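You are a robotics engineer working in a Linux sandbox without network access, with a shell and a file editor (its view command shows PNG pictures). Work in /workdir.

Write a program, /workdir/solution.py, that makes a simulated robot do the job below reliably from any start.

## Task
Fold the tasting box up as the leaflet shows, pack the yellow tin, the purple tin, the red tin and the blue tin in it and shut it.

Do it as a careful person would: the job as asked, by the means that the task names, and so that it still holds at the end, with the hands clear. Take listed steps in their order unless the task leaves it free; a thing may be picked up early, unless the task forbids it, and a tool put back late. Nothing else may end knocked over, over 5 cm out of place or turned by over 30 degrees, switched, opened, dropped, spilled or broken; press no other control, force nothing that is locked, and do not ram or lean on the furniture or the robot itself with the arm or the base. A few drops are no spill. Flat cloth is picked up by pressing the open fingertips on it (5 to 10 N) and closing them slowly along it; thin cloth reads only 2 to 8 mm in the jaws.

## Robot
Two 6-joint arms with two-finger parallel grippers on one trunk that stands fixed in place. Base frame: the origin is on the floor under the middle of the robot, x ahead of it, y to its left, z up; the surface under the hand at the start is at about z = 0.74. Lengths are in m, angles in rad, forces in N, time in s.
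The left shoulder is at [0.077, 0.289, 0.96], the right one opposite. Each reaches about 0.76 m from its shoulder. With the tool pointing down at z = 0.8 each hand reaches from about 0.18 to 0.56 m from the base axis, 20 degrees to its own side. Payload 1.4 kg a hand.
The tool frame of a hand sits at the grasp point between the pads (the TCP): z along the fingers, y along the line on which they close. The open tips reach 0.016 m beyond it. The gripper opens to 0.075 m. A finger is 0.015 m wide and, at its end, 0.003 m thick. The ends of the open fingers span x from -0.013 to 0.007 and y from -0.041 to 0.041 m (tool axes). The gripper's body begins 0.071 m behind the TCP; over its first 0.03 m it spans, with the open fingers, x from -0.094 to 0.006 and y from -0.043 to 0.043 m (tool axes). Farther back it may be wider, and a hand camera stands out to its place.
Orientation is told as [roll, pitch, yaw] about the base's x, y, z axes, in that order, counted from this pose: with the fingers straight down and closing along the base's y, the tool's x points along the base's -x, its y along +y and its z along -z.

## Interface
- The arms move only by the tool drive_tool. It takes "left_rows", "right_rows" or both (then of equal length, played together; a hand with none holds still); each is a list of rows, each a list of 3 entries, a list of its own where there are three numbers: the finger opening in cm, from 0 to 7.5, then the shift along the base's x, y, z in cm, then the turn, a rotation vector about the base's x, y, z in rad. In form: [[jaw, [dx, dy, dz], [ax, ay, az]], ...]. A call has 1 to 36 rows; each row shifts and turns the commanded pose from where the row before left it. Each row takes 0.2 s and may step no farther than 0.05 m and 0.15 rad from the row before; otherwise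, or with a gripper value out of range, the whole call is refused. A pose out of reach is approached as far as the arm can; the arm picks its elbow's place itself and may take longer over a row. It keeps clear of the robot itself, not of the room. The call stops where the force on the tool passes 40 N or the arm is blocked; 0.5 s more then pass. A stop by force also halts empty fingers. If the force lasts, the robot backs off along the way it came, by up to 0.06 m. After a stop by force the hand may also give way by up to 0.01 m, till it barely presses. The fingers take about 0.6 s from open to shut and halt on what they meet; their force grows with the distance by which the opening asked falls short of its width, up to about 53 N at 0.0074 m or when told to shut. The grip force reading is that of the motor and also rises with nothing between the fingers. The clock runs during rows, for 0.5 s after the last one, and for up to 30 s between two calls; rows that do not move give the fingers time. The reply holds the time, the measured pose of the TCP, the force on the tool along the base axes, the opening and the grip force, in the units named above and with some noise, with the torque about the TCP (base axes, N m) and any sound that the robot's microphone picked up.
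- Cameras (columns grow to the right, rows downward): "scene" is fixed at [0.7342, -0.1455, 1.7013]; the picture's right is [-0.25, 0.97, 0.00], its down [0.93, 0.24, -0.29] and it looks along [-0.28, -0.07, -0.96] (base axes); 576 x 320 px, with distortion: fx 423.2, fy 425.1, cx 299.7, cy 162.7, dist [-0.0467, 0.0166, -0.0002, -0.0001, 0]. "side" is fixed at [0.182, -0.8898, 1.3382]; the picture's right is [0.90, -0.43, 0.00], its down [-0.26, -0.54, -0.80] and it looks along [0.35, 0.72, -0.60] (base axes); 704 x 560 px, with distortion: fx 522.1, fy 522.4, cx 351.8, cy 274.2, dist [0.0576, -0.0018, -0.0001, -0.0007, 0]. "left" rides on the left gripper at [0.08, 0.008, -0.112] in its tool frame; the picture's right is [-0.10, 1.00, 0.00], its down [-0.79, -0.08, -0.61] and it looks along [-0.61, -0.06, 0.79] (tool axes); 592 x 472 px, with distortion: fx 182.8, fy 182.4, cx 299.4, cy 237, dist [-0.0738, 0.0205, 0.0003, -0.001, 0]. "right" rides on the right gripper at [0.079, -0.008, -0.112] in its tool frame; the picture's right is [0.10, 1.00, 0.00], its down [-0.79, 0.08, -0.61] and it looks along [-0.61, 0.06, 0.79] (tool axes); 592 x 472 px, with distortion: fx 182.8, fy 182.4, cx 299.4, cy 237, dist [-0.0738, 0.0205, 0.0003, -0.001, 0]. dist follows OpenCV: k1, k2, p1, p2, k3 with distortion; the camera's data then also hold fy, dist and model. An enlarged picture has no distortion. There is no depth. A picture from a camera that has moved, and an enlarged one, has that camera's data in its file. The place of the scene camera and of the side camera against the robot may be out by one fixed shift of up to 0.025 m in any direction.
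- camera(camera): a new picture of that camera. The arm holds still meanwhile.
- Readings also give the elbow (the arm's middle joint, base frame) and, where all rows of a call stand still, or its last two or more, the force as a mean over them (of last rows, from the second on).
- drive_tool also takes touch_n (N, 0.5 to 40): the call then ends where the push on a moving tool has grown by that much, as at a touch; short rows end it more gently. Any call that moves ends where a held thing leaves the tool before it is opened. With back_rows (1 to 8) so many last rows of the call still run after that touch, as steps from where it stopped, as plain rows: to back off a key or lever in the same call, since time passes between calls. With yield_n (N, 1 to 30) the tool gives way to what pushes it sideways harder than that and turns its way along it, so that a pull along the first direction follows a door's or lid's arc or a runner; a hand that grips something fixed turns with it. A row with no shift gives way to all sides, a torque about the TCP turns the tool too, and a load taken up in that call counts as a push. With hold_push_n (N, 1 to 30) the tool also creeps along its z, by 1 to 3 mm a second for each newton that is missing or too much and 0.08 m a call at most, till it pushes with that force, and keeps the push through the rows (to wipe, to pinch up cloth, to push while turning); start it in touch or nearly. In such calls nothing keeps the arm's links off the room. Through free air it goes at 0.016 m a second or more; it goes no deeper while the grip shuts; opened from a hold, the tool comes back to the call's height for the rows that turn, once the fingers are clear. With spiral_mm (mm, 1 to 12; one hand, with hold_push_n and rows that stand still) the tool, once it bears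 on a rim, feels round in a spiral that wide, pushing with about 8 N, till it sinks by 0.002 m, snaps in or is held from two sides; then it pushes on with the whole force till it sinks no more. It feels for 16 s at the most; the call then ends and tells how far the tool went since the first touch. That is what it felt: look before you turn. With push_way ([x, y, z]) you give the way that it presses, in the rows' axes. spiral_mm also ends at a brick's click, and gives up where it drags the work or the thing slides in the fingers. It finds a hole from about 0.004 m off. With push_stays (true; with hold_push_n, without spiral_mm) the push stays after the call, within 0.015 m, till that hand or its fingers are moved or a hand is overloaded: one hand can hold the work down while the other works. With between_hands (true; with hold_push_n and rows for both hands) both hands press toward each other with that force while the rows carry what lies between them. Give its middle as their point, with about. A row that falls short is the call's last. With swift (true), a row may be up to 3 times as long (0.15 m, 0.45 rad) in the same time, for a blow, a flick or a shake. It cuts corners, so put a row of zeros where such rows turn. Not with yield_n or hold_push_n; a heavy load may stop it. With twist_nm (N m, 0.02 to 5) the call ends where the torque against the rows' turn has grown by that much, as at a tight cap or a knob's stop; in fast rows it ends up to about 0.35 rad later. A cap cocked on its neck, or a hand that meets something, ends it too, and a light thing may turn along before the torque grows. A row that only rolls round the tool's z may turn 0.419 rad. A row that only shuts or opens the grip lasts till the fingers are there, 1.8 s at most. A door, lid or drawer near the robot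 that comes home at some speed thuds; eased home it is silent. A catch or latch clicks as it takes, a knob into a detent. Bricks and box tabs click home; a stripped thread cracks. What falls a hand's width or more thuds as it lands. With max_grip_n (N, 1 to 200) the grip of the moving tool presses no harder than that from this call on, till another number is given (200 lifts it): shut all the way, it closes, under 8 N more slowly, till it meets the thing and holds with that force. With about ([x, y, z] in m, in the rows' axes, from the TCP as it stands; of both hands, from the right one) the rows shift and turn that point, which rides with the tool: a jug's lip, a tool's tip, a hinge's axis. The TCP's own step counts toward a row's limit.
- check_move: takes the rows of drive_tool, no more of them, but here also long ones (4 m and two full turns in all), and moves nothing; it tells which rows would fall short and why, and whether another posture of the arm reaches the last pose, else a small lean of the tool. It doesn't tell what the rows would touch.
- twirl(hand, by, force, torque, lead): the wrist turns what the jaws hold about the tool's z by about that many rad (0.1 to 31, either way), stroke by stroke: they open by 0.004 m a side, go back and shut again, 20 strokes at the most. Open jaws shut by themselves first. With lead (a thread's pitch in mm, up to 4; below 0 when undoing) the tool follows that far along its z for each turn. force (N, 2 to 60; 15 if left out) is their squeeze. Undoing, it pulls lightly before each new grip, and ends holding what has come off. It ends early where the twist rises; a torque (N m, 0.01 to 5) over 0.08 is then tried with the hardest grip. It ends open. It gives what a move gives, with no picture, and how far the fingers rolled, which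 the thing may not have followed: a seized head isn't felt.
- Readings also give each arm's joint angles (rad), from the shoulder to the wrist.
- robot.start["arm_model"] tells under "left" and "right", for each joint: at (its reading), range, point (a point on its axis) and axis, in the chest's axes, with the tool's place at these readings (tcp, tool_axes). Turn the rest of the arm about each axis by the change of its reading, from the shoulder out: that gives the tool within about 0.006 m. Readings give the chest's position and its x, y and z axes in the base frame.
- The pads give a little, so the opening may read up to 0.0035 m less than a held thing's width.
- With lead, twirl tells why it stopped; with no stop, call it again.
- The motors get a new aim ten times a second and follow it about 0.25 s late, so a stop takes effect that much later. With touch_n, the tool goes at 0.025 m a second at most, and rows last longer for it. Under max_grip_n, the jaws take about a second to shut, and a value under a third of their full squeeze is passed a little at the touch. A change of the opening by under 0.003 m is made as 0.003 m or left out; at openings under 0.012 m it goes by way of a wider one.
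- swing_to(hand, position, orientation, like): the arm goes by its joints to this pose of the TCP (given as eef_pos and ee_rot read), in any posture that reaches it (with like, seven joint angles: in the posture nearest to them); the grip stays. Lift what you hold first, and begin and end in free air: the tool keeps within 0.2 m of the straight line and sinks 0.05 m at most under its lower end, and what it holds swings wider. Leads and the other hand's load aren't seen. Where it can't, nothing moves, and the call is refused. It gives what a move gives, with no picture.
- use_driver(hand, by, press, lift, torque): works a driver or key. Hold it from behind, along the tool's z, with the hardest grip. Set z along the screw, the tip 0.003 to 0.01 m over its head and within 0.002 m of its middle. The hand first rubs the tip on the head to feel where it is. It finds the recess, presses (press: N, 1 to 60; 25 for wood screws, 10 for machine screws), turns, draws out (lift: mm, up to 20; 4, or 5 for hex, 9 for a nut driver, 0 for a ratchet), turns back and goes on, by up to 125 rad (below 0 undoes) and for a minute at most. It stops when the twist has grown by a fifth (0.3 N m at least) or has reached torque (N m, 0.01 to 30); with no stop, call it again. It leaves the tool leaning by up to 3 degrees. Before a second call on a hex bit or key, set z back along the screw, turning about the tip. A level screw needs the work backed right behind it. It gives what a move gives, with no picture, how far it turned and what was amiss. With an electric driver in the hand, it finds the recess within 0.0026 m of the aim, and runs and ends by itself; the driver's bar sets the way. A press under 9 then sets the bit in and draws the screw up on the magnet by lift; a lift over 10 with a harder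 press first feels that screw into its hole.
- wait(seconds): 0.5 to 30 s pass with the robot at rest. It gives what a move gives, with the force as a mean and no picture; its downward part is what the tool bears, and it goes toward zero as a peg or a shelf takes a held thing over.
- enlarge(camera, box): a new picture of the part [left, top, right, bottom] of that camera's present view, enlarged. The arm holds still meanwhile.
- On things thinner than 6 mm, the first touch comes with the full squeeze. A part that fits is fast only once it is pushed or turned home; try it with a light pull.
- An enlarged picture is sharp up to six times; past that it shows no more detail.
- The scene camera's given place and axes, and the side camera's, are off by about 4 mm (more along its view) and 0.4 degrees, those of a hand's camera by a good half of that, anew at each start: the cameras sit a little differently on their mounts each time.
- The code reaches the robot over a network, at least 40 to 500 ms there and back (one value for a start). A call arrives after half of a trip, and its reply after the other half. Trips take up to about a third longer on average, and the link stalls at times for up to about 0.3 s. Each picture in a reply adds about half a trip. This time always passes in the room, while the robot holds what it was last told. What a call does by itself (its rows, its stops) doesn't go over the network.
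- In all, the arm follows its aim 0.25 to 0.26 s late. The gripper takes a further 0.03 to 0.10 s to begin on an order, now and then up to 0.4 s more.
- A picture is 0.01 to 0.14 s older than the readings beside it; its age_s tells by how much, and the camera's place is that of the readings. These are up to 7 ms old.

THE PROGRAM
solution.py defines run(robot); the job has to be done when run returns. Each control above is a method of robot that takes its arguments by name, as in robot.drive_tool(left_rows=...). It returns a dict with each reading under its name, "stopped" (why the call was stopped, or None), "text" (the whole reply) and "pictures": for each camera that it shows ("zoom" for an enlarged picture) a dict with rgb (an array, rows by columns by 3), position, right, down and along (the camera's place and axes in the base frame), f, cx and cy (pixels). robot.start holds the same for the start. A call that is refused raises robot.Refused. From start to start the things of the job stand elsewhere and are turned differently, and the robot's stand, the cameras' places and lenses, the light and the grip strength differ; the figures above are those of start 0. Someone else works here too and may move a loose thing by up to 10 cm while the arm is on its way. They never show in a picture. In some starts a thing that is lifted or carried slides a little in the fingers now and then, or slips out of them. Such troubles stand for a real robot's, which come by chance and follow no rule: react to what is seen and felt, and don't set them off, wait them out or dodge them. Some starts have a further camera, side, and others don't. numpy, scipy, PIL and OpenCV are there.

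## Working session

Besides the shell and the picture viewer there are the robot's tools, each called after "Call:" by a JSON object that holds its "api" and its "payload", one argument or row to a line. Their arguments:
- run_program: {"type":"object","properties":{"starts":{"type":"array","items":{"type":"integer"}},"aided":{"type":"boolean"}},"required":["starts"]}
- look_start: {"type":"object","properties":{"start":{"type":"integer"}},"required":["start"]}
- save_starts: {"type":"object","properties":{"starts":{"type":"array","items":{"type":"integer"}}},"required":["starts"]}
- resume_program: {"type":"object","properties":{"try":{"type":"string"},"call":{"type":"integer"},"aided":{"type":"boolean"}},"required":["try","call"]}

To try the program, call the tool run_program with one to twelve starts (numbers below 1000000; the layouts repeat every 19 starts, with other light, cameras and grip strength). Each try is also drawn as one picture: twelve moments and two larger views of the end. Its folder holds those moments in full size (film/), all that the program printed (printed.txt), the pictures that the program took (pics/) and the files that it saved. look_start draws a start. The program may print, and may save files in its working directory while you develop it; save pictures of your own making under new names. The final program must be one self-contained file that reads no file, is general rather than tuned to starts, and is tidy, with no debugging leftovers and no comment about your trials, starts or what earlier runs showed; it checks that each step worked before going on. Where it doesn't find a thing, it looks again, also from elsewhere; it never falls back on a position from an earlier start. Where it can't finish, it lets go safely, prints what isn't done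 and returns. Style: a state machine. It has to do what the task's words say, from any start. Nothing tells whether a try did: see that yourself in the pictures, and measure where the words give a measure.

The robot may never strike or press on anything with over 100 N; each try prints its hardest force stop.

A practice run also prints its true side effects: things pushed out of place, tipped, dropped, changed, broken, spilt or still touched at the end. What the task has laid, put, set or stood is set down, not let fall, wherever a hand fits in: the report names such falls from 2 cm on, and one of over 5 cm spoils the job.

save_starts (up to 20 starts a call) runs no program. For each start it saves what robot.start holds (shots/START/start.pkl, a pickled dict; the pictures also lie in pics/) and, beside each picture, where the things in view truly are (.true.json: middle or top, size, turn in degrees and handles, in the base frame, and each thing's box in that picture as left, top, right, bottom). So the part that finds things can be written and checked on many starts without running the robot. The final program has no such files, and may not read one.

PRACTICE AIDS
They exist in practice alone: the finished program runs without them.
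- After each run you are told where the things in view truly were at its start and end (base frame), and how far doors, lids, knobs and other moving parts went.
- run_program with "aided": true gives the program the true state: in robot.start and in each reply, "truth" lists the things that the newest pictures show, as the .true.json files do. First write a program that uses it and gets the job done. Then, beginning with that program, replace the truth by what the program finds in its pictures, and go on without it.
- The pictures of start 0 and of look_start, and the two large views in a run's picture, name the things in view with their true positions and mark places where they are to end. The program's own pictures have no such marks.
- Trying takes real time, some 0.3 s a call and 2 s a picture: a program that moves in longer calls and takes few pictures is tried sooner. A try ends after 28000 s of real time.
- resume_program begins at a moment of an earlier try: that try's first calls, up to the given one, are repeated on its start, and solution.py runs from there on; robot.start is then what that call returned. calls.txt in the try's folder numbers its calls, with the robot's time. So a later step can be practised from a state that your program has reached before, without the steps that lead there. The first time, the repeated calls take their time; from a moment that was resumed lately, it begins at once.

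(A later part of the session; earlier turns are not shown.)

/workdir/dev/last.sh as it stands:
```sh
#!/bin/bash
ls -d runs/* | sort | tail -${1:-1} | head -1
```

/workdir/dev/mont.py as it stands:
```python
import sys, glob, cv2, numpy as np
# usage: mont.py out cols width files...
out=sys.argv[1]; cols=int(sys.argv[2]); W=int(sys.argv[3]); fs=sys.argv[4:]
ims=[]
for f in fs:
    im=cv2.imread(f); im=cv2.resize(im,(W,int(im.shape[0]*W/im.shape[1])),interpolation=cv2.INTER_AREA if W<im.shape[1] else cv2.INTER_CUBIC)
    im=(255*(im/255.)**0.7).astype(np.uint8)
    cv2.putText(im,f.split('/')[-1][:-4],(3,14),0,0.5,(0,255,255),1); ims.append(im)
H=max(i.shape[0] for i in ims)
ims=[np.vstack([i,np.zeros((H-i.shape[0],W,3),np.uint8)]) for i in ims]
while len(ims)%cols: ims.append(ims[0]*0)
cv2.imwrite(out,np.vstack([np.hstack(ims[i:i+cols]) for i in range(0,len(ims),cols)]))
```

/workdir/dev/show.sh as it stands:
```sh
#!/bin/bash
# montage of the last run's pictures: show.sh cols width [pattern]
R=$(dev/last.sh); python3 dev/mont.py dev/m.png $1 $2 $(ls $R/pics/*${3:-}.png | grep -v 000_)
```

Call:
{"api": "run_program", "payload": {
  "starts": [7],
  "aided": true
}}

```text
start 7: the program ran to its end; ended at 72 s after 49 calls; force stops 0; side effects: tasting box is still touched; picture: runs/013_start7/film.png
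truly, at the start (base frame, m): tasting box middle [0.398, -0.071, 0.741], turned 160.0 degrees; tin middle [0.63, 0.222, 0.756], turned 114.0 degrees; tasting box inside top [0.397, -0.072, 0.743], turned 160.0 degrees; tin middle [0.432, 0.213, 0.756], turned -101.0 degrees; tin middle [0.398, 0.382, 0.756], turned 32.0 degrees; tin middle [0.54, 0.317, 0.756], turned -172.0 degrees; tasting box right side middle [0.297, -0.034, 0.741], turned to -0.0 degrees (shut 90.0, open 0.0); tasting box right back ear middle [0.261, -0.134, 0.741], turned to 0.0 degrees (shut 90.0, open 0.0); tasting box right front ear middle [0.334, 0.067, 0.741], turned to -0.0 degrees (shut 90.0, open 0.0); tasting box back wall middle [0.361, -0.171, 0.741], turned to -0.0 degrees (shut 90.0, open 0.0); tasting box front wall middle [0.434, 0.03, 0.741], turned to -0.0 degrees (shut 90.0, open 0.0); tasting box right lid wing middle [0.235, -0.237, 0.741], turned to 0.0 degrees (shut 90.0, open 0.0); tasting box wall top middle [0.444, 0.056, 0.741], turned to -0.0 degrees (shut 90.0, open 0.0); tasting box inner wall middle [0.453, 0.083, 0.741], turned to -0.0 degrees (shut 90.0, open 0.0); tasting box lid middle [0.327, -0.267, 0.741], turned to -0.0 degrees (shut 90.0, open 0.0); tasting box left side middle [0.498, -0.107, 0.741], turned to -0.0 degrees (shut 90.0, open 0.0)
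truly, at the end (base frame, m): tasting box middle [0.42, -0.085, 0.741], turned 162.0 degrees; tin middle [0.63, 0.222, 0.756], turned 114.0 degrees; tasting box inside top [0.42, -0.086, 0.743], turned 162.0 degrees; tin middle [0.432, 0.213, 0.756], turned -101.0 degrees; tin middle [0.398, 0.382, 0.756], turned 32.0 degrees; tin middle [0.54, 0.317, 0.756], turned -172.0 degrees; tasting box right side middle [0.319, -0.052, 0.741], turned to -0.0 degrees (shut 90.0, open 0.0); tasting box left side middle [0.522, -0.117, 0.742], turned to 0.3 degrees (shut 90.0, open 0.0); tasting box left front ear middle [0.555, -0.015, 0.742], turned to 0.0 degrees (shut 90.0, open 0.0); tasting box front wall middle [0.453, 0.017, 0.742], turned to 0.0 degrees (shut 90.0, open 0.0); tasting box right back ear middle [0.286, -0.153, 0.742], turned to 0.0 degrees (shut 90.0, open 0.0); tasting box wall top middle [0.462, 0.044, 0.742], turned to -0.0 degrees (shut 90.0, open 0.0); tasting box right front ear middle [0.352, 0.05, 0.742], turned to 0.0 degrees (shut 90.0, open 0.0); tasting box inner wall middle [0.47, 0.071, 0.742], turned to -0.0 degrees (shut 90.0, open 0.0); tasting box left back ear middle [0.489, -0.218, 0.742], turned to 0.0 degrees (shut 90.0, open 0.0); tasting box back wall middle [0.388, -0.186, 0.741], turned to 0.0 degrees (shut 90.0, open 0.0)
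truly, parts that move: tasting box right side turns from 90 (shut) to 0 (open) degrees: -0 at the start, -0 to 1.3 on the way, -0 at the end; tasting box right back ear turns from 90 (shut) to 0 (open) degrees: 0 at the start, 0 to 0 on the way, 0 at the end; tasting box right front ear turns from 90 (shut) to 0 (open) degrees: -0 at the start, -0 to -0 on the way, 0 at the end; tasting box back wall turns from 90 (shut) to 0 (open) degrees: -0 at the start, -0 to 0.1 on the way, 0 at the end; tasting box front wall turns from 90 (shut) to 0 (open) degrees: -0 at the start, -0 to -0 on the way, 0 at the end; tasting box right lid wing turns from 90 (shut) to 0 (open) degrees: 0 at the start, 0 to 0 on the way, 0 at the end; tasting box wall top turns from 90 (shut) to 0 (open) degrees: -0 at the start, -0 to -0 on the way, -0 at the end; tasting box inner wall turns from 90 (shut) to 0 (open) degrees: -0 at the start, -0 to -0 on the way, -0 at the end
-3.2, 2.2, 7.0] gap 0.0 
VAR 10 0 0 35
r t27 [ 0.279  -0.0495  0.8032] err [  5.2 -11.2   4.8] F [0.6, 0.4, -0.3] gap 0.0302 ['right hand out of reach, approached as far as the arm can: row 9 (row 9: the arm would meet the other arm; short by 0.015 m and 0.017 rad)']
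r t29 [ 0.2756 -0.0386  0.7593] err [ 1.8 -0.3  5.9] F [0.1, 0.4, 7.3] gap 0.03 
r t31 [ 0.295  -0.0498  0.7587] err [-11.7   0.5   1.4] F [-4.0, -0.2, 1.9] gap 0.0305 
   TRUE [[0.415, -0.078, 0.741], 159.0, 0] {}
r t33 [ 0.3059 -0.0508  0.7779] err [-0.8 -0.5 -4.4] F [-0.9, -0.3, -0.8] gap 0.0302 
   TRUE [[0.417, -0.081, 0.741], 160.0, 0] {'rs': 1.3}
r t34 [ 0.3065 -0.0514  0.7884] err [-0.2 -1.1 -8.9] F [0.2, 2.2, -1.7] gap 0.0302 ['right hand out of reach, approached as far as the arm can: row 1 (row 1: the arm would meet the other arm; short by 0.004 m and 0.0 rad)']
VAR 10 10 20 35
r t38 [ 0.2773 -0.0319  0.7615] err [2.9 0.1 7.5] F [-0.2, -1.8, 3.7] gap 0.0302 
r t40 [ 0.2998 -0.0444  0.7617] err [-7.5 -0.4  2.2] F [-2.9, -1.8, -0.2] gap 0.0302 
   TRUE [[0.419, -0.082, 0.742], 161.0, 0] {}
r t42 [ 0.3051 -0.0445  0.7843] err [-2.2 -0.5 -0.2] F [-1.1, -1.1, -0.3] gap 0.0302 
   TRUE [[0.419, -0.083, 0.741], 161.0, 0] {}
VAR 20 0 0 35
r t46 [ 0.2795 -0.0405  0.8034] err [ 8.9 -3.4  3.2] F [0.1, -0.5, 0.4] gap 0.0302 ['right hand out of reach, approached as far as the arm can: row 7 (row 7: the arm would meet the other arm; short by 0.005 m and 0.07 rad)']
r t48 [ 0.2713 -0.0348  0.7612] err [0.7 2.3 6. ] F [0.0, -1.4, 4.7] gap 0.03 
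r t50 [ 0.2969 -0.0472  0.762 ] err [-6.6  1.9  2.8] F [-1.6, -0.2, 1.9] gap 0.0302 
   TRUE [[0.419, -0.084, 0.741], 162.0, 0] {}
r t52 [ 0.3005 -0.0478  0.7804] err [-3.   1.3 -3.8] F [1.0, 1.6, -1.6] gap 0.0302 
   TRUE [[0.419, -0.084, 0.741], 162.0, 0] {}
VAR 20 10 20 35
r t57 [ 0.2721 -0.0308  0.7635] err [1.2 1.2 7.7] F [-1.4, 0.1, 7.3] gap 0.03 
r t59 [ 0.278  -0.0338  0.7625] err [-25.8  10.2   1. ] F [-9.8, 1.3, 12.7] gap 0.0308 
   TRUE [[0.419, -0.084, 0.741], 162.0, 0] {}
r t61 [ 0.3013 -0.0435  0.7802] err [-2.5  0.5 -6.3] F [-0.4, 0.2, 0.0] gap 0.0302 
   TRUE [[0.419, -0.084, 0.741], 162.0, 0] {}
VAR 32 0 0 35
r t67 [ 0.2669 -0.0331  0.7627] err [0.4 2.5 6.2] F [-1.0, 1.5, 5.4] gap 0.03 
r t69 [ 0.2925 -0.0391  0.7629] err [-6.9  8.5  2.2] F [0.0, -0.3, 0.5] gap 0.0302 
   TRUE [[0.42, -0.085, 0.741], 162.0, 0] {}
r t71 [ 0.296  -0.0464  0.7799] err [-3.4  1.2 -5.8] F [-0.9, -2.1, 0.3] gap 0.0302 
   TRUE [[0.42, -0.085, 0.741], 162.0, 0] {}
```

```bash
cd /workdir; R=$(dev/last.sh); head -12 $R/printed.txt | cut -c1-200; dev/show.sh 4 400 zoom
```

```text
r t5 [ 0.3965 -0.0691  0.7608] err [ 1.1  0.9 11. ] F [-1.4, -0.9, 5.3] gap 0.0748 
r t8 [ 0.4146 -0.0696  0.7608] err [-10.8   0.4  11. ] F [-2.0, -1.7, 3.7] gap 0.0748 
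r t10 [ 0.4217 -0.0684  0.8112] err [-3.7  1.6 -4.6] F [-1.2, -1.0, -2.0] gap 0.0751 
   TRUE [[0.402, -0.069, 0.742], 160.0, 0] {}
l t24 [ 0.4772 -0.0665  0.7629] err [ 3.9 -3.3 30.3] F [-3.2, 2.2, 7.0] gap 0.0 
VAR 10 0 0 35
r t27 [ 0.279  -0.0495  0.8032] err [  5.2 -11.2   4.8] F [0.6, 0.4, -0.3] gap 0.0302 ['right hand out of reach, approached as far as the arm can: row 9 (row 9: the arm would meet the other arm; short
r t29 [ 0.2756 -0.0386  0.7593] err [ 1.8 -0.3  5.9] F [0.1, 0.4, 7.3] gap 0.03 
r t31 [ 0.295  -0.0498  0.7587] err [-11.7   0.5   1.4] F [-4.0, -0.2, 1.9] gap 0.0305 
   TRUE [[0.415, -0.078, 0.741], 159.0, 0] {}
r t33 [ 0.3059 -0.0508  0.7779] err [-0.8 -0.5 -4.4] F [-0.9, -0.3, -0.8] gap 0.0302 
   TRUE [[0.417, -0.081, 0.741], 160.0, 0] {'rs': 1.3}
```

View /workdir/dev/m.png

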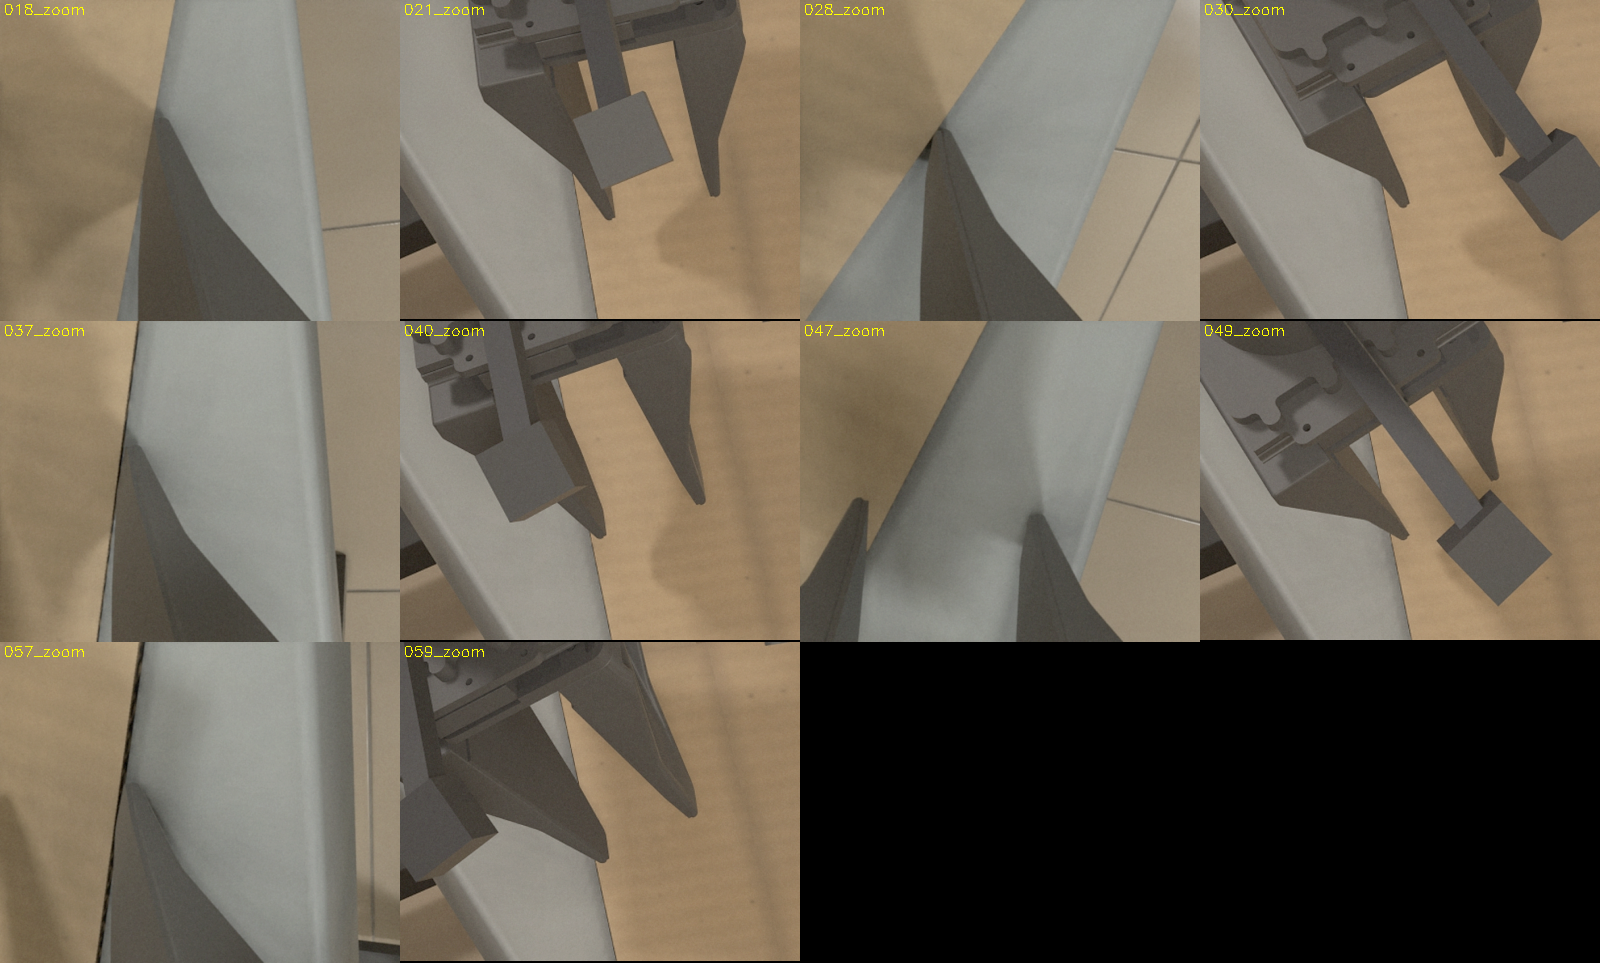

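```bash
cd /workdir; ls; ls dev runs; cat dev/lib0.py
```

```text
dev
pics
runs
shots
solution.py
start0
dev:
dry.py
e1.py
e2.py
e3.py
e4.py
fitcol.py
geo.py
kin0.py
last.sh
lib0.py
m.png
mont.py
ov.py
ov1.png
ov2.png
ov2.py
ov3.png
rect.png
rect.py
rect_raw.png
show.sh
top.py

runs:
002_start0
003_start6
004_start14
005_start14
006_start14
007_start14
008_start14
009_start14
010_start14
011_start4
012_start8
013_start7
import numpy as np, cv2, pickle
from scipy.spatial.transform import Rotation as Ro
np.set_printoptions(precision=4,suppress=True,linewidth=170)
DOWN=np.diag([-1.,1.,-1.])
def rv(v): return Ro.from_rotvec(v).as_matrix()
def rpy(e): return Ro.from_euler('xyz',e).as_matrix()@DOWN
def logR(R): return Ro.from_matrix(R).as_rotvec()
X,Y,Z=np.eye(3)
rad=np.radians
QLO=np.array([-2.58,-1.53,0.035,-1.535,-1.535,-2.059]);QHI=np.array([2.58,2.05,3.054,1.535,1.535,2.059])
def ik(hand,p,R):
    s=1 if hand=='left' else -1
    W=p-0.1663*R[:,2]-0.044*R[:,0]-np.array([0.06,0.3*s,0.96])
    q1=np.arctan2(W[1],W[0]); Q=rv(-q1*Z)@R; z=Q[:,2]
    a=np.arcsin(np.clip(z[1],-1,1)); pit=np.arctan2(-z[2],z[0])
    if pit<-np.pi/2: pit+=2*np.pi
    x=(rv(pit*Y)@rv(a*Z)).T@Q[:,0]
    q6=np.arctan2(x[1],-x[2])
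    r=np.hypot(W[0],W[1])-0.02-0.074*np.cos(pit); h=W[2]+0.074*np.sin(pit)
    L1,L2=0.264,np.hypot(0.245,0.06); d=np.hypot(r,h)
    c=(L1*L1+d*d-L2*L2)/(2*L1*d); e=(L1*L1+L2*L2-d*d)/(2*L1*L2)
    if abs(c)>1 or abs(e)>1: return None
    q2=np.arctan2(r,h)-np.arccos(c); q3=np.arccos(-e)+np.arctan2(0.06,0.245)
    q4=pit-q2-(q3-np.pi/2)
    return np.array([q1,q2,q3,q4,a,q6])
def fk(hand,q):
    s=1 if hand=='left' else -1
    A=rv(q[0]*Z); p=np.array([0.06,0.3*s,0.96])+A@[0.02,0,0]
    A=A@rv(q[1]*Y); p=p+A@[0,0,0.264]
    A=A@rv((q[2]-np.pi/2)*Y); p=p+A@[0.245,0,0.06]
    A=A@rv(q[3]*Y); p=p+A@[0.074,0,0]
    R=A@rv(q[4]*Z)@rv(q[5]*X)@np.array([[0,0,1],[0,1,0],[-1,0,0.]])
    return p+0.1663*R[:,2]+0.044*R[:,0],R
def margin(hand,p,R):
    q=ik(hand,np.array(p),R)
    return -9 if q is None else min((q-QLO).min(),(QHI-q).min(),q[2]-0.45)
class Bot:
    def __init__(s,robot):
        s.r=robot; s.last=robot.start; s.cmd={}; s.jaw={}; s.cams=dict(robot.start.get('pictures',{}))
        for h in('left','right'):
            s.cmd[h]=s.pose(h); s.jaw[h]=min(7.5,s.last[h+'_finger_gap']*100)
    def pose(s,h): return np.array(s.last[h+'_eef_pos']),rpy(s.last[h+'_ee_rot'])
    def rows(s,h,pts,step=0.03,turn=0.12):
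        p,R=s.cmd[h]; out=[]
        for w in pts:
            q,S=w[0],w[1]; j=w[2] if len(w)>2 and w[2] is not None else s.jaw[h]
            if margin(h,q,S)<0: print('!! unreachable',h,np.array(q),ik(h,np.array(q),S))
            o='left' if h=='right' else 'right'; A=balls(h,np.array(q),S,max(j,s.jaw[h])); g=(beam_gap(*A),arm_gap(A,balls(o,*s.cmd[o],s.jaw[o])))
            if g[0]<0.025 or g[1]<0.01: print('!! gap',h,np.array(q),np.array(g))
            d=np.array(q)-p; a=logR(S@R.T); n=max(1,int(np.ceil(max(np.linalg.norm(d)/step,np.linalg.norm(a)/turn))))
            out+=[[float(j),(d*100/n).tolist(),(a/n).tolist()]]*n
            p,R=np.array(q),S; s.jaw[h]=j
        s.cmd[h]=(p,R); return out
    def go(s,h,pts,step=0.03,turn=0.12,say=True,**k):
        rows=s.rows(h,pts,step,turn)
        for i in range(0,len(rows),36):
            s.last=s.r.drive_tool(**{h+'_rows':rows[i:i+36]},**k)
            if s.last['stopped'] or 'out of reach' in s.last['text']: s.say(h); s.sync(h); say=False; break
        if say: s.say(h)
        return s.last
    def jgo(s,h,p,R,j=None,**k):
        a,b=ik(h,*s.cmd[h]),ik(h,np.array(p),R)
        if b is None: raise Exception('no ik')
        n=int(np.abs(a-b).max()/0.08)+1
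        return s.go(h,[fk(h,a+(b-a)*t)+(j,) for t in np.arange(1,n+1)/n],step=0.045,turn=0.145,**k)
    def say(s,h):
        p,R=s.pose(h); L=s.last
        extra=[l[:150] for l in L['text'].split('\n') if not l.startswith(('left_','right_','t:','chest','left joints','right joints'))]
        print(h[0],'t%.0f'%L['t'],p,'err',np.round((p-s.cmd[h][0])*1000,1),'F',L[h+'_wrist_force'],'gap',L[h+'_finger_gap'],extra or '')
    def zoom(s,cam,P,half):
        p=s.cams[cam] if cam in('scene','side') and cam in s.cams else s.r.camera(camera=cam)['pictures'][cam]
        s.cams[cam]=p
        q=np.array(P)-p['position']; z=q@p['along']; H,W=p['rgb'].shape[:2]
        x,y=p['cx']+p['f']*(q@p['right'])/z,p['cy']+p['f']*(q@p['down'])/z; w=p['f']*half/z
        r=s.r.enlarge(camera=cam,box=[int(max(0,x-w*W/H)),int(max(0,y-w)),int(min(W,x+w*W/H)),int(min(H,y+w))])
        s.last=r
        if 'truth' in r: s.tell(r['truth'])
        return r['pictures']['zoom']
    def tell(s,T):
        th={t['name'].replace('tasting box ',''):t for t in T}
        print('   TRUE',[th['tasting box'][k] for k in('centre','yaw','tilt')] if 'tasting box' in th else None,{''.join(w[0] for w in k.split()):t['now'] for k,t in th.items() if 'now' in t and abs(t['now'])>0.5})
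        return th
    def truth(s,cam='scene'):
        return s.tell(s.r.camera(camera=cam)['truth'])
    def sync(s,h): s.cmd[h]=s.pose(h)
def boxframe(truth):
    th={t['name']:t for t in truth}
    c=np.array(th['tasting box']['centre']); c[2]=0.74
    a=rad(th['tasting box']['yaw']-90); u=np.array([np.cos(a),np.sin(a),0]); v=np.cross(Z,u)
    return c,u,v
def tcp(tip,R): return np.array(tip)-0.016*R[:,2]
def hand_balls(h,jaw):
    g=jaw*5; S=[]
    for s in(-1,1):
        for x,z,y,r in[(4,13,1.3,3),(-3,13,1.3,3),(3,3,2.5,4),(-13,3,2.5,4),(-5,3,2.5,4),(2,-10,4,5),(-24,-10,4,5),(-11,-10,4,5),(0,-25,7,7),(-18,-25,7,7),(-36,-25,7,7),(-3,-42,11,10),(-27,-42,11,10),(-50,-42,10,9),(-6,-62,14,13),(-32,-62,14,13),(-58,-62,14,13),(-85,-66,13,11)]:
            S.append((x,s*(g+y),z,r))
    for x in(-82,-57,-31,-6):
        for y in(-34,0,34): S.append((x,y,-81,13))
    S+=[(-44,0,z,30) for z in(-110,-135,-160,-175)]+[(-82,0,-100,16)]
    cy=8 if h=='left' else -8
    S+=[(x,cy,-125,8) for x in(0,20,40,60)]+[(88,cy,-121,17)]
    return np.array(S)/1000
def balls(h,p,R,jaw):
    S=hand_balls(h,jaw); P=p+S[:,:3]@R.T; r=S[:,3]
    q=ik(h,p,R)
    if q is None: return P,r
    s=1 if h=='left' else -1
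    A=rv(q[0]*Z); sh=np.array([0.06,0.3*s,0.96])+A@[0.02,0,0]
    A=A@rv(q[1]*Y); el=sh+A@[0,0,0.264]
    A=A@rv((q[2]-np.pi/2)*Y); w4=el+A@[0.245,0,0.06]; e2=el+A@[0.03,0,0.06]
    A=A@rv(q[3]*Y); w5=w4+A@[0.074,0,0]
    E=[w5+A@[0,0,0.06],w5+A@[0,0,0.03],w4+A@[0.035,0,0.04],w4+A@[0,0.015,0],w4-A@[0,0.015,0]]+[w4+(e2-w4)*t for t in np.linspace(0.15,1,6)]+[el]
    return np.vstack([P,E]),np.r_[r,[0.036]*len(E)]
def beam_gap(P,r):
    d=np.maximum(np.maximum(P-[0.14,0.42,0.84],[-0.1,-0.42,0.78]-P),0)
    return (np.linalg.norm(d,axis=1)-r).min()
def arm_gap(A,B): return (np.linalg.norm(A[0][:,None]-B[0][None],axis=2)-A[1][:,None]-B[1][None]).min()
```

```bash
cd /workdir; cat dev/e3.py; cat dev/dry.py; cat dev/show.sh dev/last.sh; cat shots/0/*.true.json | head -150
```

```text
def run(robot):
    b=Bot(robot)
    c,u,v=boxframe(robot.start['truth'])
    B=lambda a,b_,w: c+(a*u+b_*v+w*Z)/1000
    yaw=np.arctan2(u[1],u[0])
    Rr=rv(rad(-20)*Z)@rv(rad(10)*-Y)@DOWN
    b.jgo('right',tcp(B(0,0,60),Rr),Rr,7.5,say=False)
    b.go('right',[(tcp(B(0,0,20),Rr),Rr),(tcp(B(0,0,-6),Rr),Rr)],step=0.006)
    b.go('right',[(tcp(B(0,0,-6)+[0.03,0,0],Rr),rv(rad(15)*Z)@Rr)],step=0.004,turn=0.03)
    b.go('right',[(tcp(B(0,0,60)+[0.03,0,0],Rr),rv(rad(15)*Z)@Rr)],step=0.01)
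    T=robot.camera(camera='side')['truth']; b.tell(T)
    c,u,v=boxframe(T)
    yaw=np.arctan2(u[1],u[0])
    Rl=rv(rad(38)*v)@rv((yaw+np.pi)*Z)@DOWN
    b.jgo('right',[0.33,-0.25,0.85],rv(rad(70)*Z)@DOWN,say=False)
    b.jgo('left',tcp(B(20,-65,60),Rl),Rl,0,say=False)
    b.go('left',[(tcp(B(20,-65,20),Rl),Rl,0)],say=False)
    b.go('left',[(tcp(B(20,-65,-20),Rl),Rl,0)],step=0.005)
    J=3.0
    for tilt,lean,yw,push in[(10,0,0,35),(10,10,20,35),(20,0,0,35),(20,10,20,35),(32,0,0,35)]:
        print('VAR',tilt,lean,yw,push)
        Rr=rv(rad(yw)*Z)@rv(-rad(tilt)*u)@rv(rad(lean)*-v)@rv(yaw*Z)@DOWN
        off=-Rr[:,1]*J/200*np.sign(Rr[:,1]@v)-Rr[:,0]*0.005*(lean>0)
        b.jgo('right',tcp(B(-15,143,40),Rr)+off,Rr,J,say=False)
        b.go('right',[(tcp(B(-15,143,10),Rr)+off,Rr),(tcp(B(-15,143,-5),Rr)+off,Rr)],step=0.008)
        p=b.pose('right')[0]; p0=b.cmd['right'][0].copy(); p0[2]=p[2]-0.002
        p1=p0-v*push/1000
        b.go('right',[(p0,Rr),(p1,Rr)],step=0.006)
        b.zoom('right',B(-15,131,0),0.03)
        b.go('right',[(p1+Z*0.025,Rr)],step=0.009)
        r=b.zoom('side',B(0,121,10),0.05)
        a=[t['now'] for t in b.last['truth'] if t['name']=='tasting box right side']
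        if a and a[0]>8: break
        b.go('right',[(p1+Z*0.04,Rr)],say=False)
import sys, pickle, json, glob, numpy as np, runpy, io, contextlib
from scipy.spatial.transform import Rotation as Ro
class Fake:
    class Refused(Exception): pass
    def __init__(s,n):
        s.start=pickle.load(open(f'shots/{n}/start.pkl','rb'))
        th={}
        for f in glob.glob(f'shots/{n}/pics/*.true.json'):
            for t in json.load(open(f))['things']: th[t['name'],str(t.get('centre'))]=t
        s.start['truth']=list(th.values()); s.s=dict(s.start); s.n=0; s.p=0
    def drive_tool(s,left_rows=None,right_rows=None,**k):
        s.s=dict(s.s); s.n+=1
        for h,rows in(('left',left_rows),('right',right_rows)):
            if not rows: continue
            assert len(rows)<=36
            p=np.array(s.s[h+'_eef_pos']); R=Ro.from_euler('xyz',s.s[h+'_ee_rot'])
            for j,d,a in rows:
                assert 0<=j<=7.5 and np.linalg.norm(d)<=5 and np.linalg.norm(a)<=0.15,(j,d,a)
                p=p+np.array(d)/100; R=Ro.from_rotvec(a)*R
            s.s[h+'_eef_pos']=p.tolist(); s.s[h+'_ee_rot']=R.as_euler('xyz').tolist(); s.s[h+'_finger_gap']=j/100; n=len(rows)
        s.s['t']+=0.2*n+0.5; s.s['text']=''
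        return s.s
    def camera(s,camera): s.p+=1; return s.s
    def wait(s,seconds): return s.s
    def enlarge(s,camera,box): s.p+=1; r=dict(s.s); r['pictures']={'zoom':s.start['pictures'][camera]}; return r
f=Fake(int(sys.argv[1])); o=io.StringIO()
try:
    with contextlib.redirect_stdout(o): runpy.run_path('solution.py')['run'](f)
finally:
    L=[l for l in o.getvalue().split('\n') if l.startswith('!!')]; print('\n'.join(L[:12])); print('dry: calls',f.n,'pics',f.p,'t',round(f.s['t']))
#!/bin/bash
# montage of the last run's pictures: show.sh cols width [pattern]
R=$(dev/last.sh); python3 dev/mont.py dev/m.png $1 $2 $(ls $R/pics/*${3:-}.png | grep -v 000_)
#!/bin/bash
ls -d runs/* | sort | tail -${1:-1} | head -1cat: 'shots/0/*.true.json': No such file or directory
```

View /workdir/start0/pics/000_side.png

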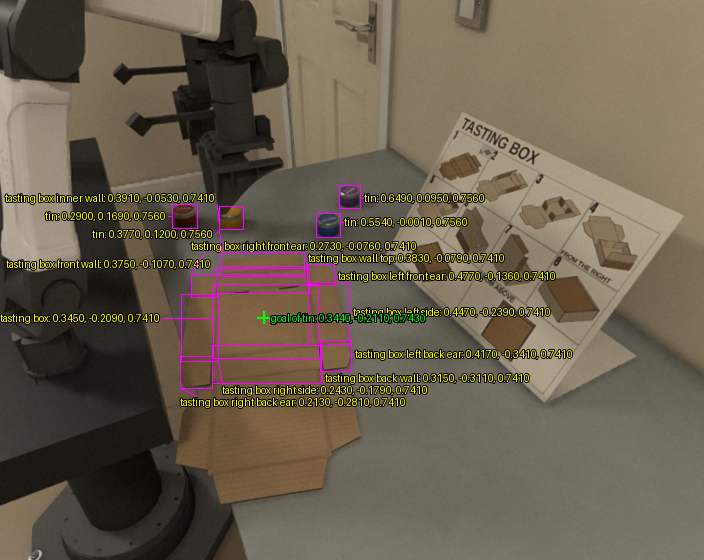

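```bash
cd /workdir; ls shots/0 shots/0/pics; python3 - <<'E'
import json
for t in json.load(open('shots/0/pics/000_side.true.json'))['things']: print(t)
E
cat runs/013_start7/printed.txt | head -80; ls runs/013_start7
```

```text
shots/0:
pics
start.pkl

shots/0/pics:
000_left.json
000_left.png
000_left.true.json
000_right.json
000_right.png
000_right.true.json
000_scene.json
000_scene.png
000_scene.true.json
000_side.json
000_side.png
000_side.true.json
{'name': 'tasting box', 'centre': [0.345, -0.209, 0.741], 'size': [0.163, 0.163, 0.003], 'yaw': 164.0, 'tilt': 0, 'foot_top_z': [0.74, 0.743], 'box': [213, 284, 318, 358]}
{'name': 'tin', 'centre': [0.377, 0.12, 0.756], 'size': [0.048, 0.048, 0.033], 'yaw': 32.0, 'tilt': 0, 'foot_top_z': [0.74, 0.773], 'box': [219, 206, 243, 229]}
{'name': 'tasting box inside', 'top': [0.344, -0.211, 0.743], 'size': [0.136, 0.126], 'yaw': 164.0}
{'name': 'tin', 'centre': [0.649, 0.095, 0.756], 'size': [0.048, 0.048, 0.033], 'yaw': -152.0, 'tilt': 0, 'foot_top_z': [0.74, 0.773], 'box': [339, 185, 360, 208]}
{'name': 'tin', 'centre': [0.29, 0.169, 0.756], 'size': [0.048, 0.048, 0.033], 'yaw': -21.0, 'tilt': 0, 'foot_top_z': [0.74, 0.773], 'box': [172, 204, 197, 228]}
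{'name': 'tin', 'centre': [0.554, -0.001, 0.756], 'size': [0.048, 0.048, 0.033], 'yaw': -179.0, 'tilt': 0, 'foot_top_z': [0.74, 0.773], 'box': [316, 213, 340, 237]}
{'name': 'tasting box front wall', 'centre': [0.375, -0.107, 0.741], 'moves': 'turns', 'axis': [0.96, -0.28, 0.0], 'pivot': [0.368, -0.131, 0.741], 'now': -0.0, 'shut_open': [90.0, 0.0], 'box': [217, 268, 309, 293]}
{'name': 'tasting box right front ear', 'centre': [0.273, -0.076, 0.741], 'handles': [[0.284, -0.055, 0.741]], 'moves': 'turns', 'axis': [0.96, -0.28, 0.0], 'pivot': [0.264, -0.104, 0.741], 'now': -0.0, 'shut_open': [90.0, 0.0], 'box': [191, 274, 217, 297]}
{'name': 'tasting box right side', 'centre': [0.243, -0.179, 0.741], 'moves': 'turns', 'axis': [0.28, 0.96, 0.0], 'pivot': [0.267, -0.186, 0.741], 'now': -0.0, 'shut_open': [90.0, 0.0], 'box': [181, 294, 218, 361]}
{'name': 'tasting box wall top', 'centre': [0.383, -0.079, 0.741], 'moves': 'turns', 'axis': [0.96, -0.28, 0.0], 'pivot': [0.382, -0.083, 0.741], 'now': -0.0, 'shut_open': [90.0, 0.0], 'box': [221, 266, 304, 276]}
{'name': 'tasting box inner wall', 'centre': [0.391, -0.053, 0.741], 'handles': [[0.396, -0.037, 0.741]], 'moves': 'turns', 'axis': [0.96, -0.28, 0.0], 'pivot': [0.384, -0.076, 0.741], 'now': -0.0, 'shut_open': [90.0, 0.0], 'box': [221, 252, 304, 274]}
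{'name': 'tasting box left front ear', 'centre': [0.477, -0.136, 0.741], 'handles': [[0.474, -0.112, 0.741]], 'moves': 'turns', 'axis': [0.96, -0.28, 0.0], 'pivot': [0.47, -0.164, 0.741], 'now': -0.0, 'shut_open': [90.0, 0.0], 'box': [307, 264, 334, 285]}
{'name': 'tasting box left side', 'centre': [0.447, -0.239, 0.741], 'moves': 'turns', 'axis': [-0.28, -0.96, 0.0], 'pivot': [0.423, -0.232, 0.741], 'now': -0.0, 'shut_open': [90.0, 0.0], 'box': [308, 282, 349, 345]}
{'name': 'tasting box right back ear', 'centre': [0.213, -0.281, 0.741], 'handles': [[0.211, -0.302, 0.741]], 'moves': 'turns', 'axis': [-0.96, 0.28, 0.0], 'pivot': [0.22, -0.254, 0.741], 'now': 0.0, 'shut_open': [90.0, 0.0], 'box': [180, 356, 212, 388]}
{'name': 'tasting box back wall', 'centre': [0.315, -0.311, 0.741], 'moves': 'turns', 'axis': [-0.96, 0.28, 0.0], 'pivot': [0.322, -0.287, 0.741], 'now': -0.0, 'shut_open': [90.0, 0.0], 'box': [212, 345, 321, 383]}
{'name': 'tasting box left back ear', 'centre': [0.417, -0.341, 0.741], 'handles': [[0.401, -0.359, 0.741]], 'moves': 'turns', 'axis': [-0.96, 0.28, 0.0], 'pivot': [0.425, -0.314, 0.741], 'now': 0.0, 'shut_open': [90.0, 0.0], 'box': [320, 340, 351, 371]}
r t5 [ 0.3965 -0.0691  0.7608] err [ 1.1  0.9 11. ] F [-1.4, -0.9, 5.3] gap 0.0748 
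r t8 [ 0.4146 -0.0696  0.7608] err [-10.8   0.4  11. ] F [-2.0, -1.7, 3.7] gap 0.0748 
r t10 [ 0.4217 -0.0684  0.8112] err [-3.7  1.6 -4.6] F [-1.2, -1.0, -2.0] gap 0.0751 
   TRUE [[0.402, -0.069, 0.742], 160.0, 0] {}
l t24 [ 0.4772 -0.0665  0.7629] err [ 3.9 -3.3 30.3] F [-3.2, 2.2, 7.0] gap 0.0 
VAR 10 0 0 35
r t27 [ 0.279  -0.0495  0.8032] err [  5.2 -11.2   4.8] F [0.6, 0.4, -0.3] gap 0.0302 ['right hand out of reach, approached as far as the arm can: row 9 (row 9: the arm would meet the other arm; short by 0.015 m and 0.017 rad)']
r t29 [ 0.2756 -0.0386  0.7593] err [ 1.8 -0.3  5.9] F [0.1, 0.4, 7.3] gap 0.03 
r t31 [ 0.295  -0.0498  0.7587] err [-11.7   0.5   1.4] F [-4.0, -0.2, 1.9] gap 0.0305 
   TRUE [[0.415, -0.078, 0.741], 159.0, 0] {}
r t33 [ 0.3059 -0.0508  0.7779] err [-0.8 -0.5 -4.4] F [-0.9, -0.3, -0.8] gap 0.0302 
   TRUE [[0.417, -0.081, 0.741], 160.0, 0] {'rs': 1.3}
r t34 [ 0.3065 -0.0514  0.7884] err [-0.2 -1.1 -8.9] F [0.2, 2.2, -1.7] gap 0.0302 ['right hand out of reach, approached as far as the arm can: row 1 (row 1: the arm would meet the other arm; short by 0.004 m and 0.0 rad)']
VAR 10 10 20 35
r t38 [ 0.2773 -0.0319  0.7615] err [2.9 0.1 7.5] F [-0.2, -1.8, 3.7] gap 0.0302 
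r t40 [ 0.2998 -0.0444  0.7617] err [-7.5 -0.4  2.2] F [-2.9, -1.8, -0.2] gap 0.0302 
   TRUE [[0.419, -0.082, 0.742], 161.0, 0] {}
r t42 [ 0.3051 -0.0445  0.7843] err [-2.2 -0.5 -0.2] F [-1.1, -1.1, -0.3] gap 0.0302 
   TRUE [[0.419, -0.083, 0.741], 161.0, 0] {}
VAR 20 0 0 35
r t46 [ 0.2795 -0.0405  0.8034] err [ 8.9 -3.4  3.2] F [0.1, -0.5, 0.4] gap 0.0302 ['right hand out of reach, approached as far as the arm can: row 7 (row 7: the arm would meet the other arm; short by 0.005 m and 0.07 rad)']
r t48 [ 0.2713 -0.0348  0.7612] err [0.7 2.3 6. ] F [0.0, -1.4, 4.7] gap 0.03 
r t50 [ 0.2969 -0.0472  0.762 ] err [-6.6  1.9  2.8] F [-1.6, -0.2, 1.9] gap 0.0302 
   TRUE [[0.419, -0.084, 0.741], 162.0, 0] {}
r t52 [ 0.3005 -0.0478  0.7804] err [-3.   1.3 -3.8] F [1.0, 1.6, -1.6] gap 0.0302 
   TRUE [[0.419, -0.084, 0.741], 162.0, 0] {}
VAR 20 10 20 35
r t57 [ 0.2721 -0.0308  0.7635] err [1.2 1.2 7.7] F [-1.4, 0.1, 7.3] gap 0.03 
r t59 [ 0.278  -0.0338  0.7625] err [-25.8  10.2   1. ] F [-9.8, 1.3, 12.7] gap 0.0308 
   TRUE [[0.419, -0.084, 0.741], 162.0, 0] {}
r t61 [ 0.3013 -0.0435  0.7802] err [-2.5  0.5 -6.3] F [-0.4, 0.2, 0.0] gap 0.0302 
   TRUE [[0.419, -0.084, 0.741], 162.0, 0] {}
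VAR 32 0 0 35
r t67 [ 0.2669 -0.0331  0.7627] err [0.4 2.5 6.2] F [-1.0, 1.5, 5.4] gap 0.03 
r t69 [ 0.2925 -0.0391  0.7629] err [-6.9  8.5  2.2] F [0.0, -0.3, 0.5] gap 0.0302 
   TRUE [[0.42, -0.085, 0.741], 162.0, 0] {}
r t71 [ 0.296  -0.0464  0.7799] err [-3.4  1.2 -5.8] F [-0.9, -2.1, 0.3] gap 0.0302 
   TRUE [[0.42, -0.085, 0.741], 162.0, 0] {}
calls.txt
film
film.png
pics
printed.txt
solution.py
```

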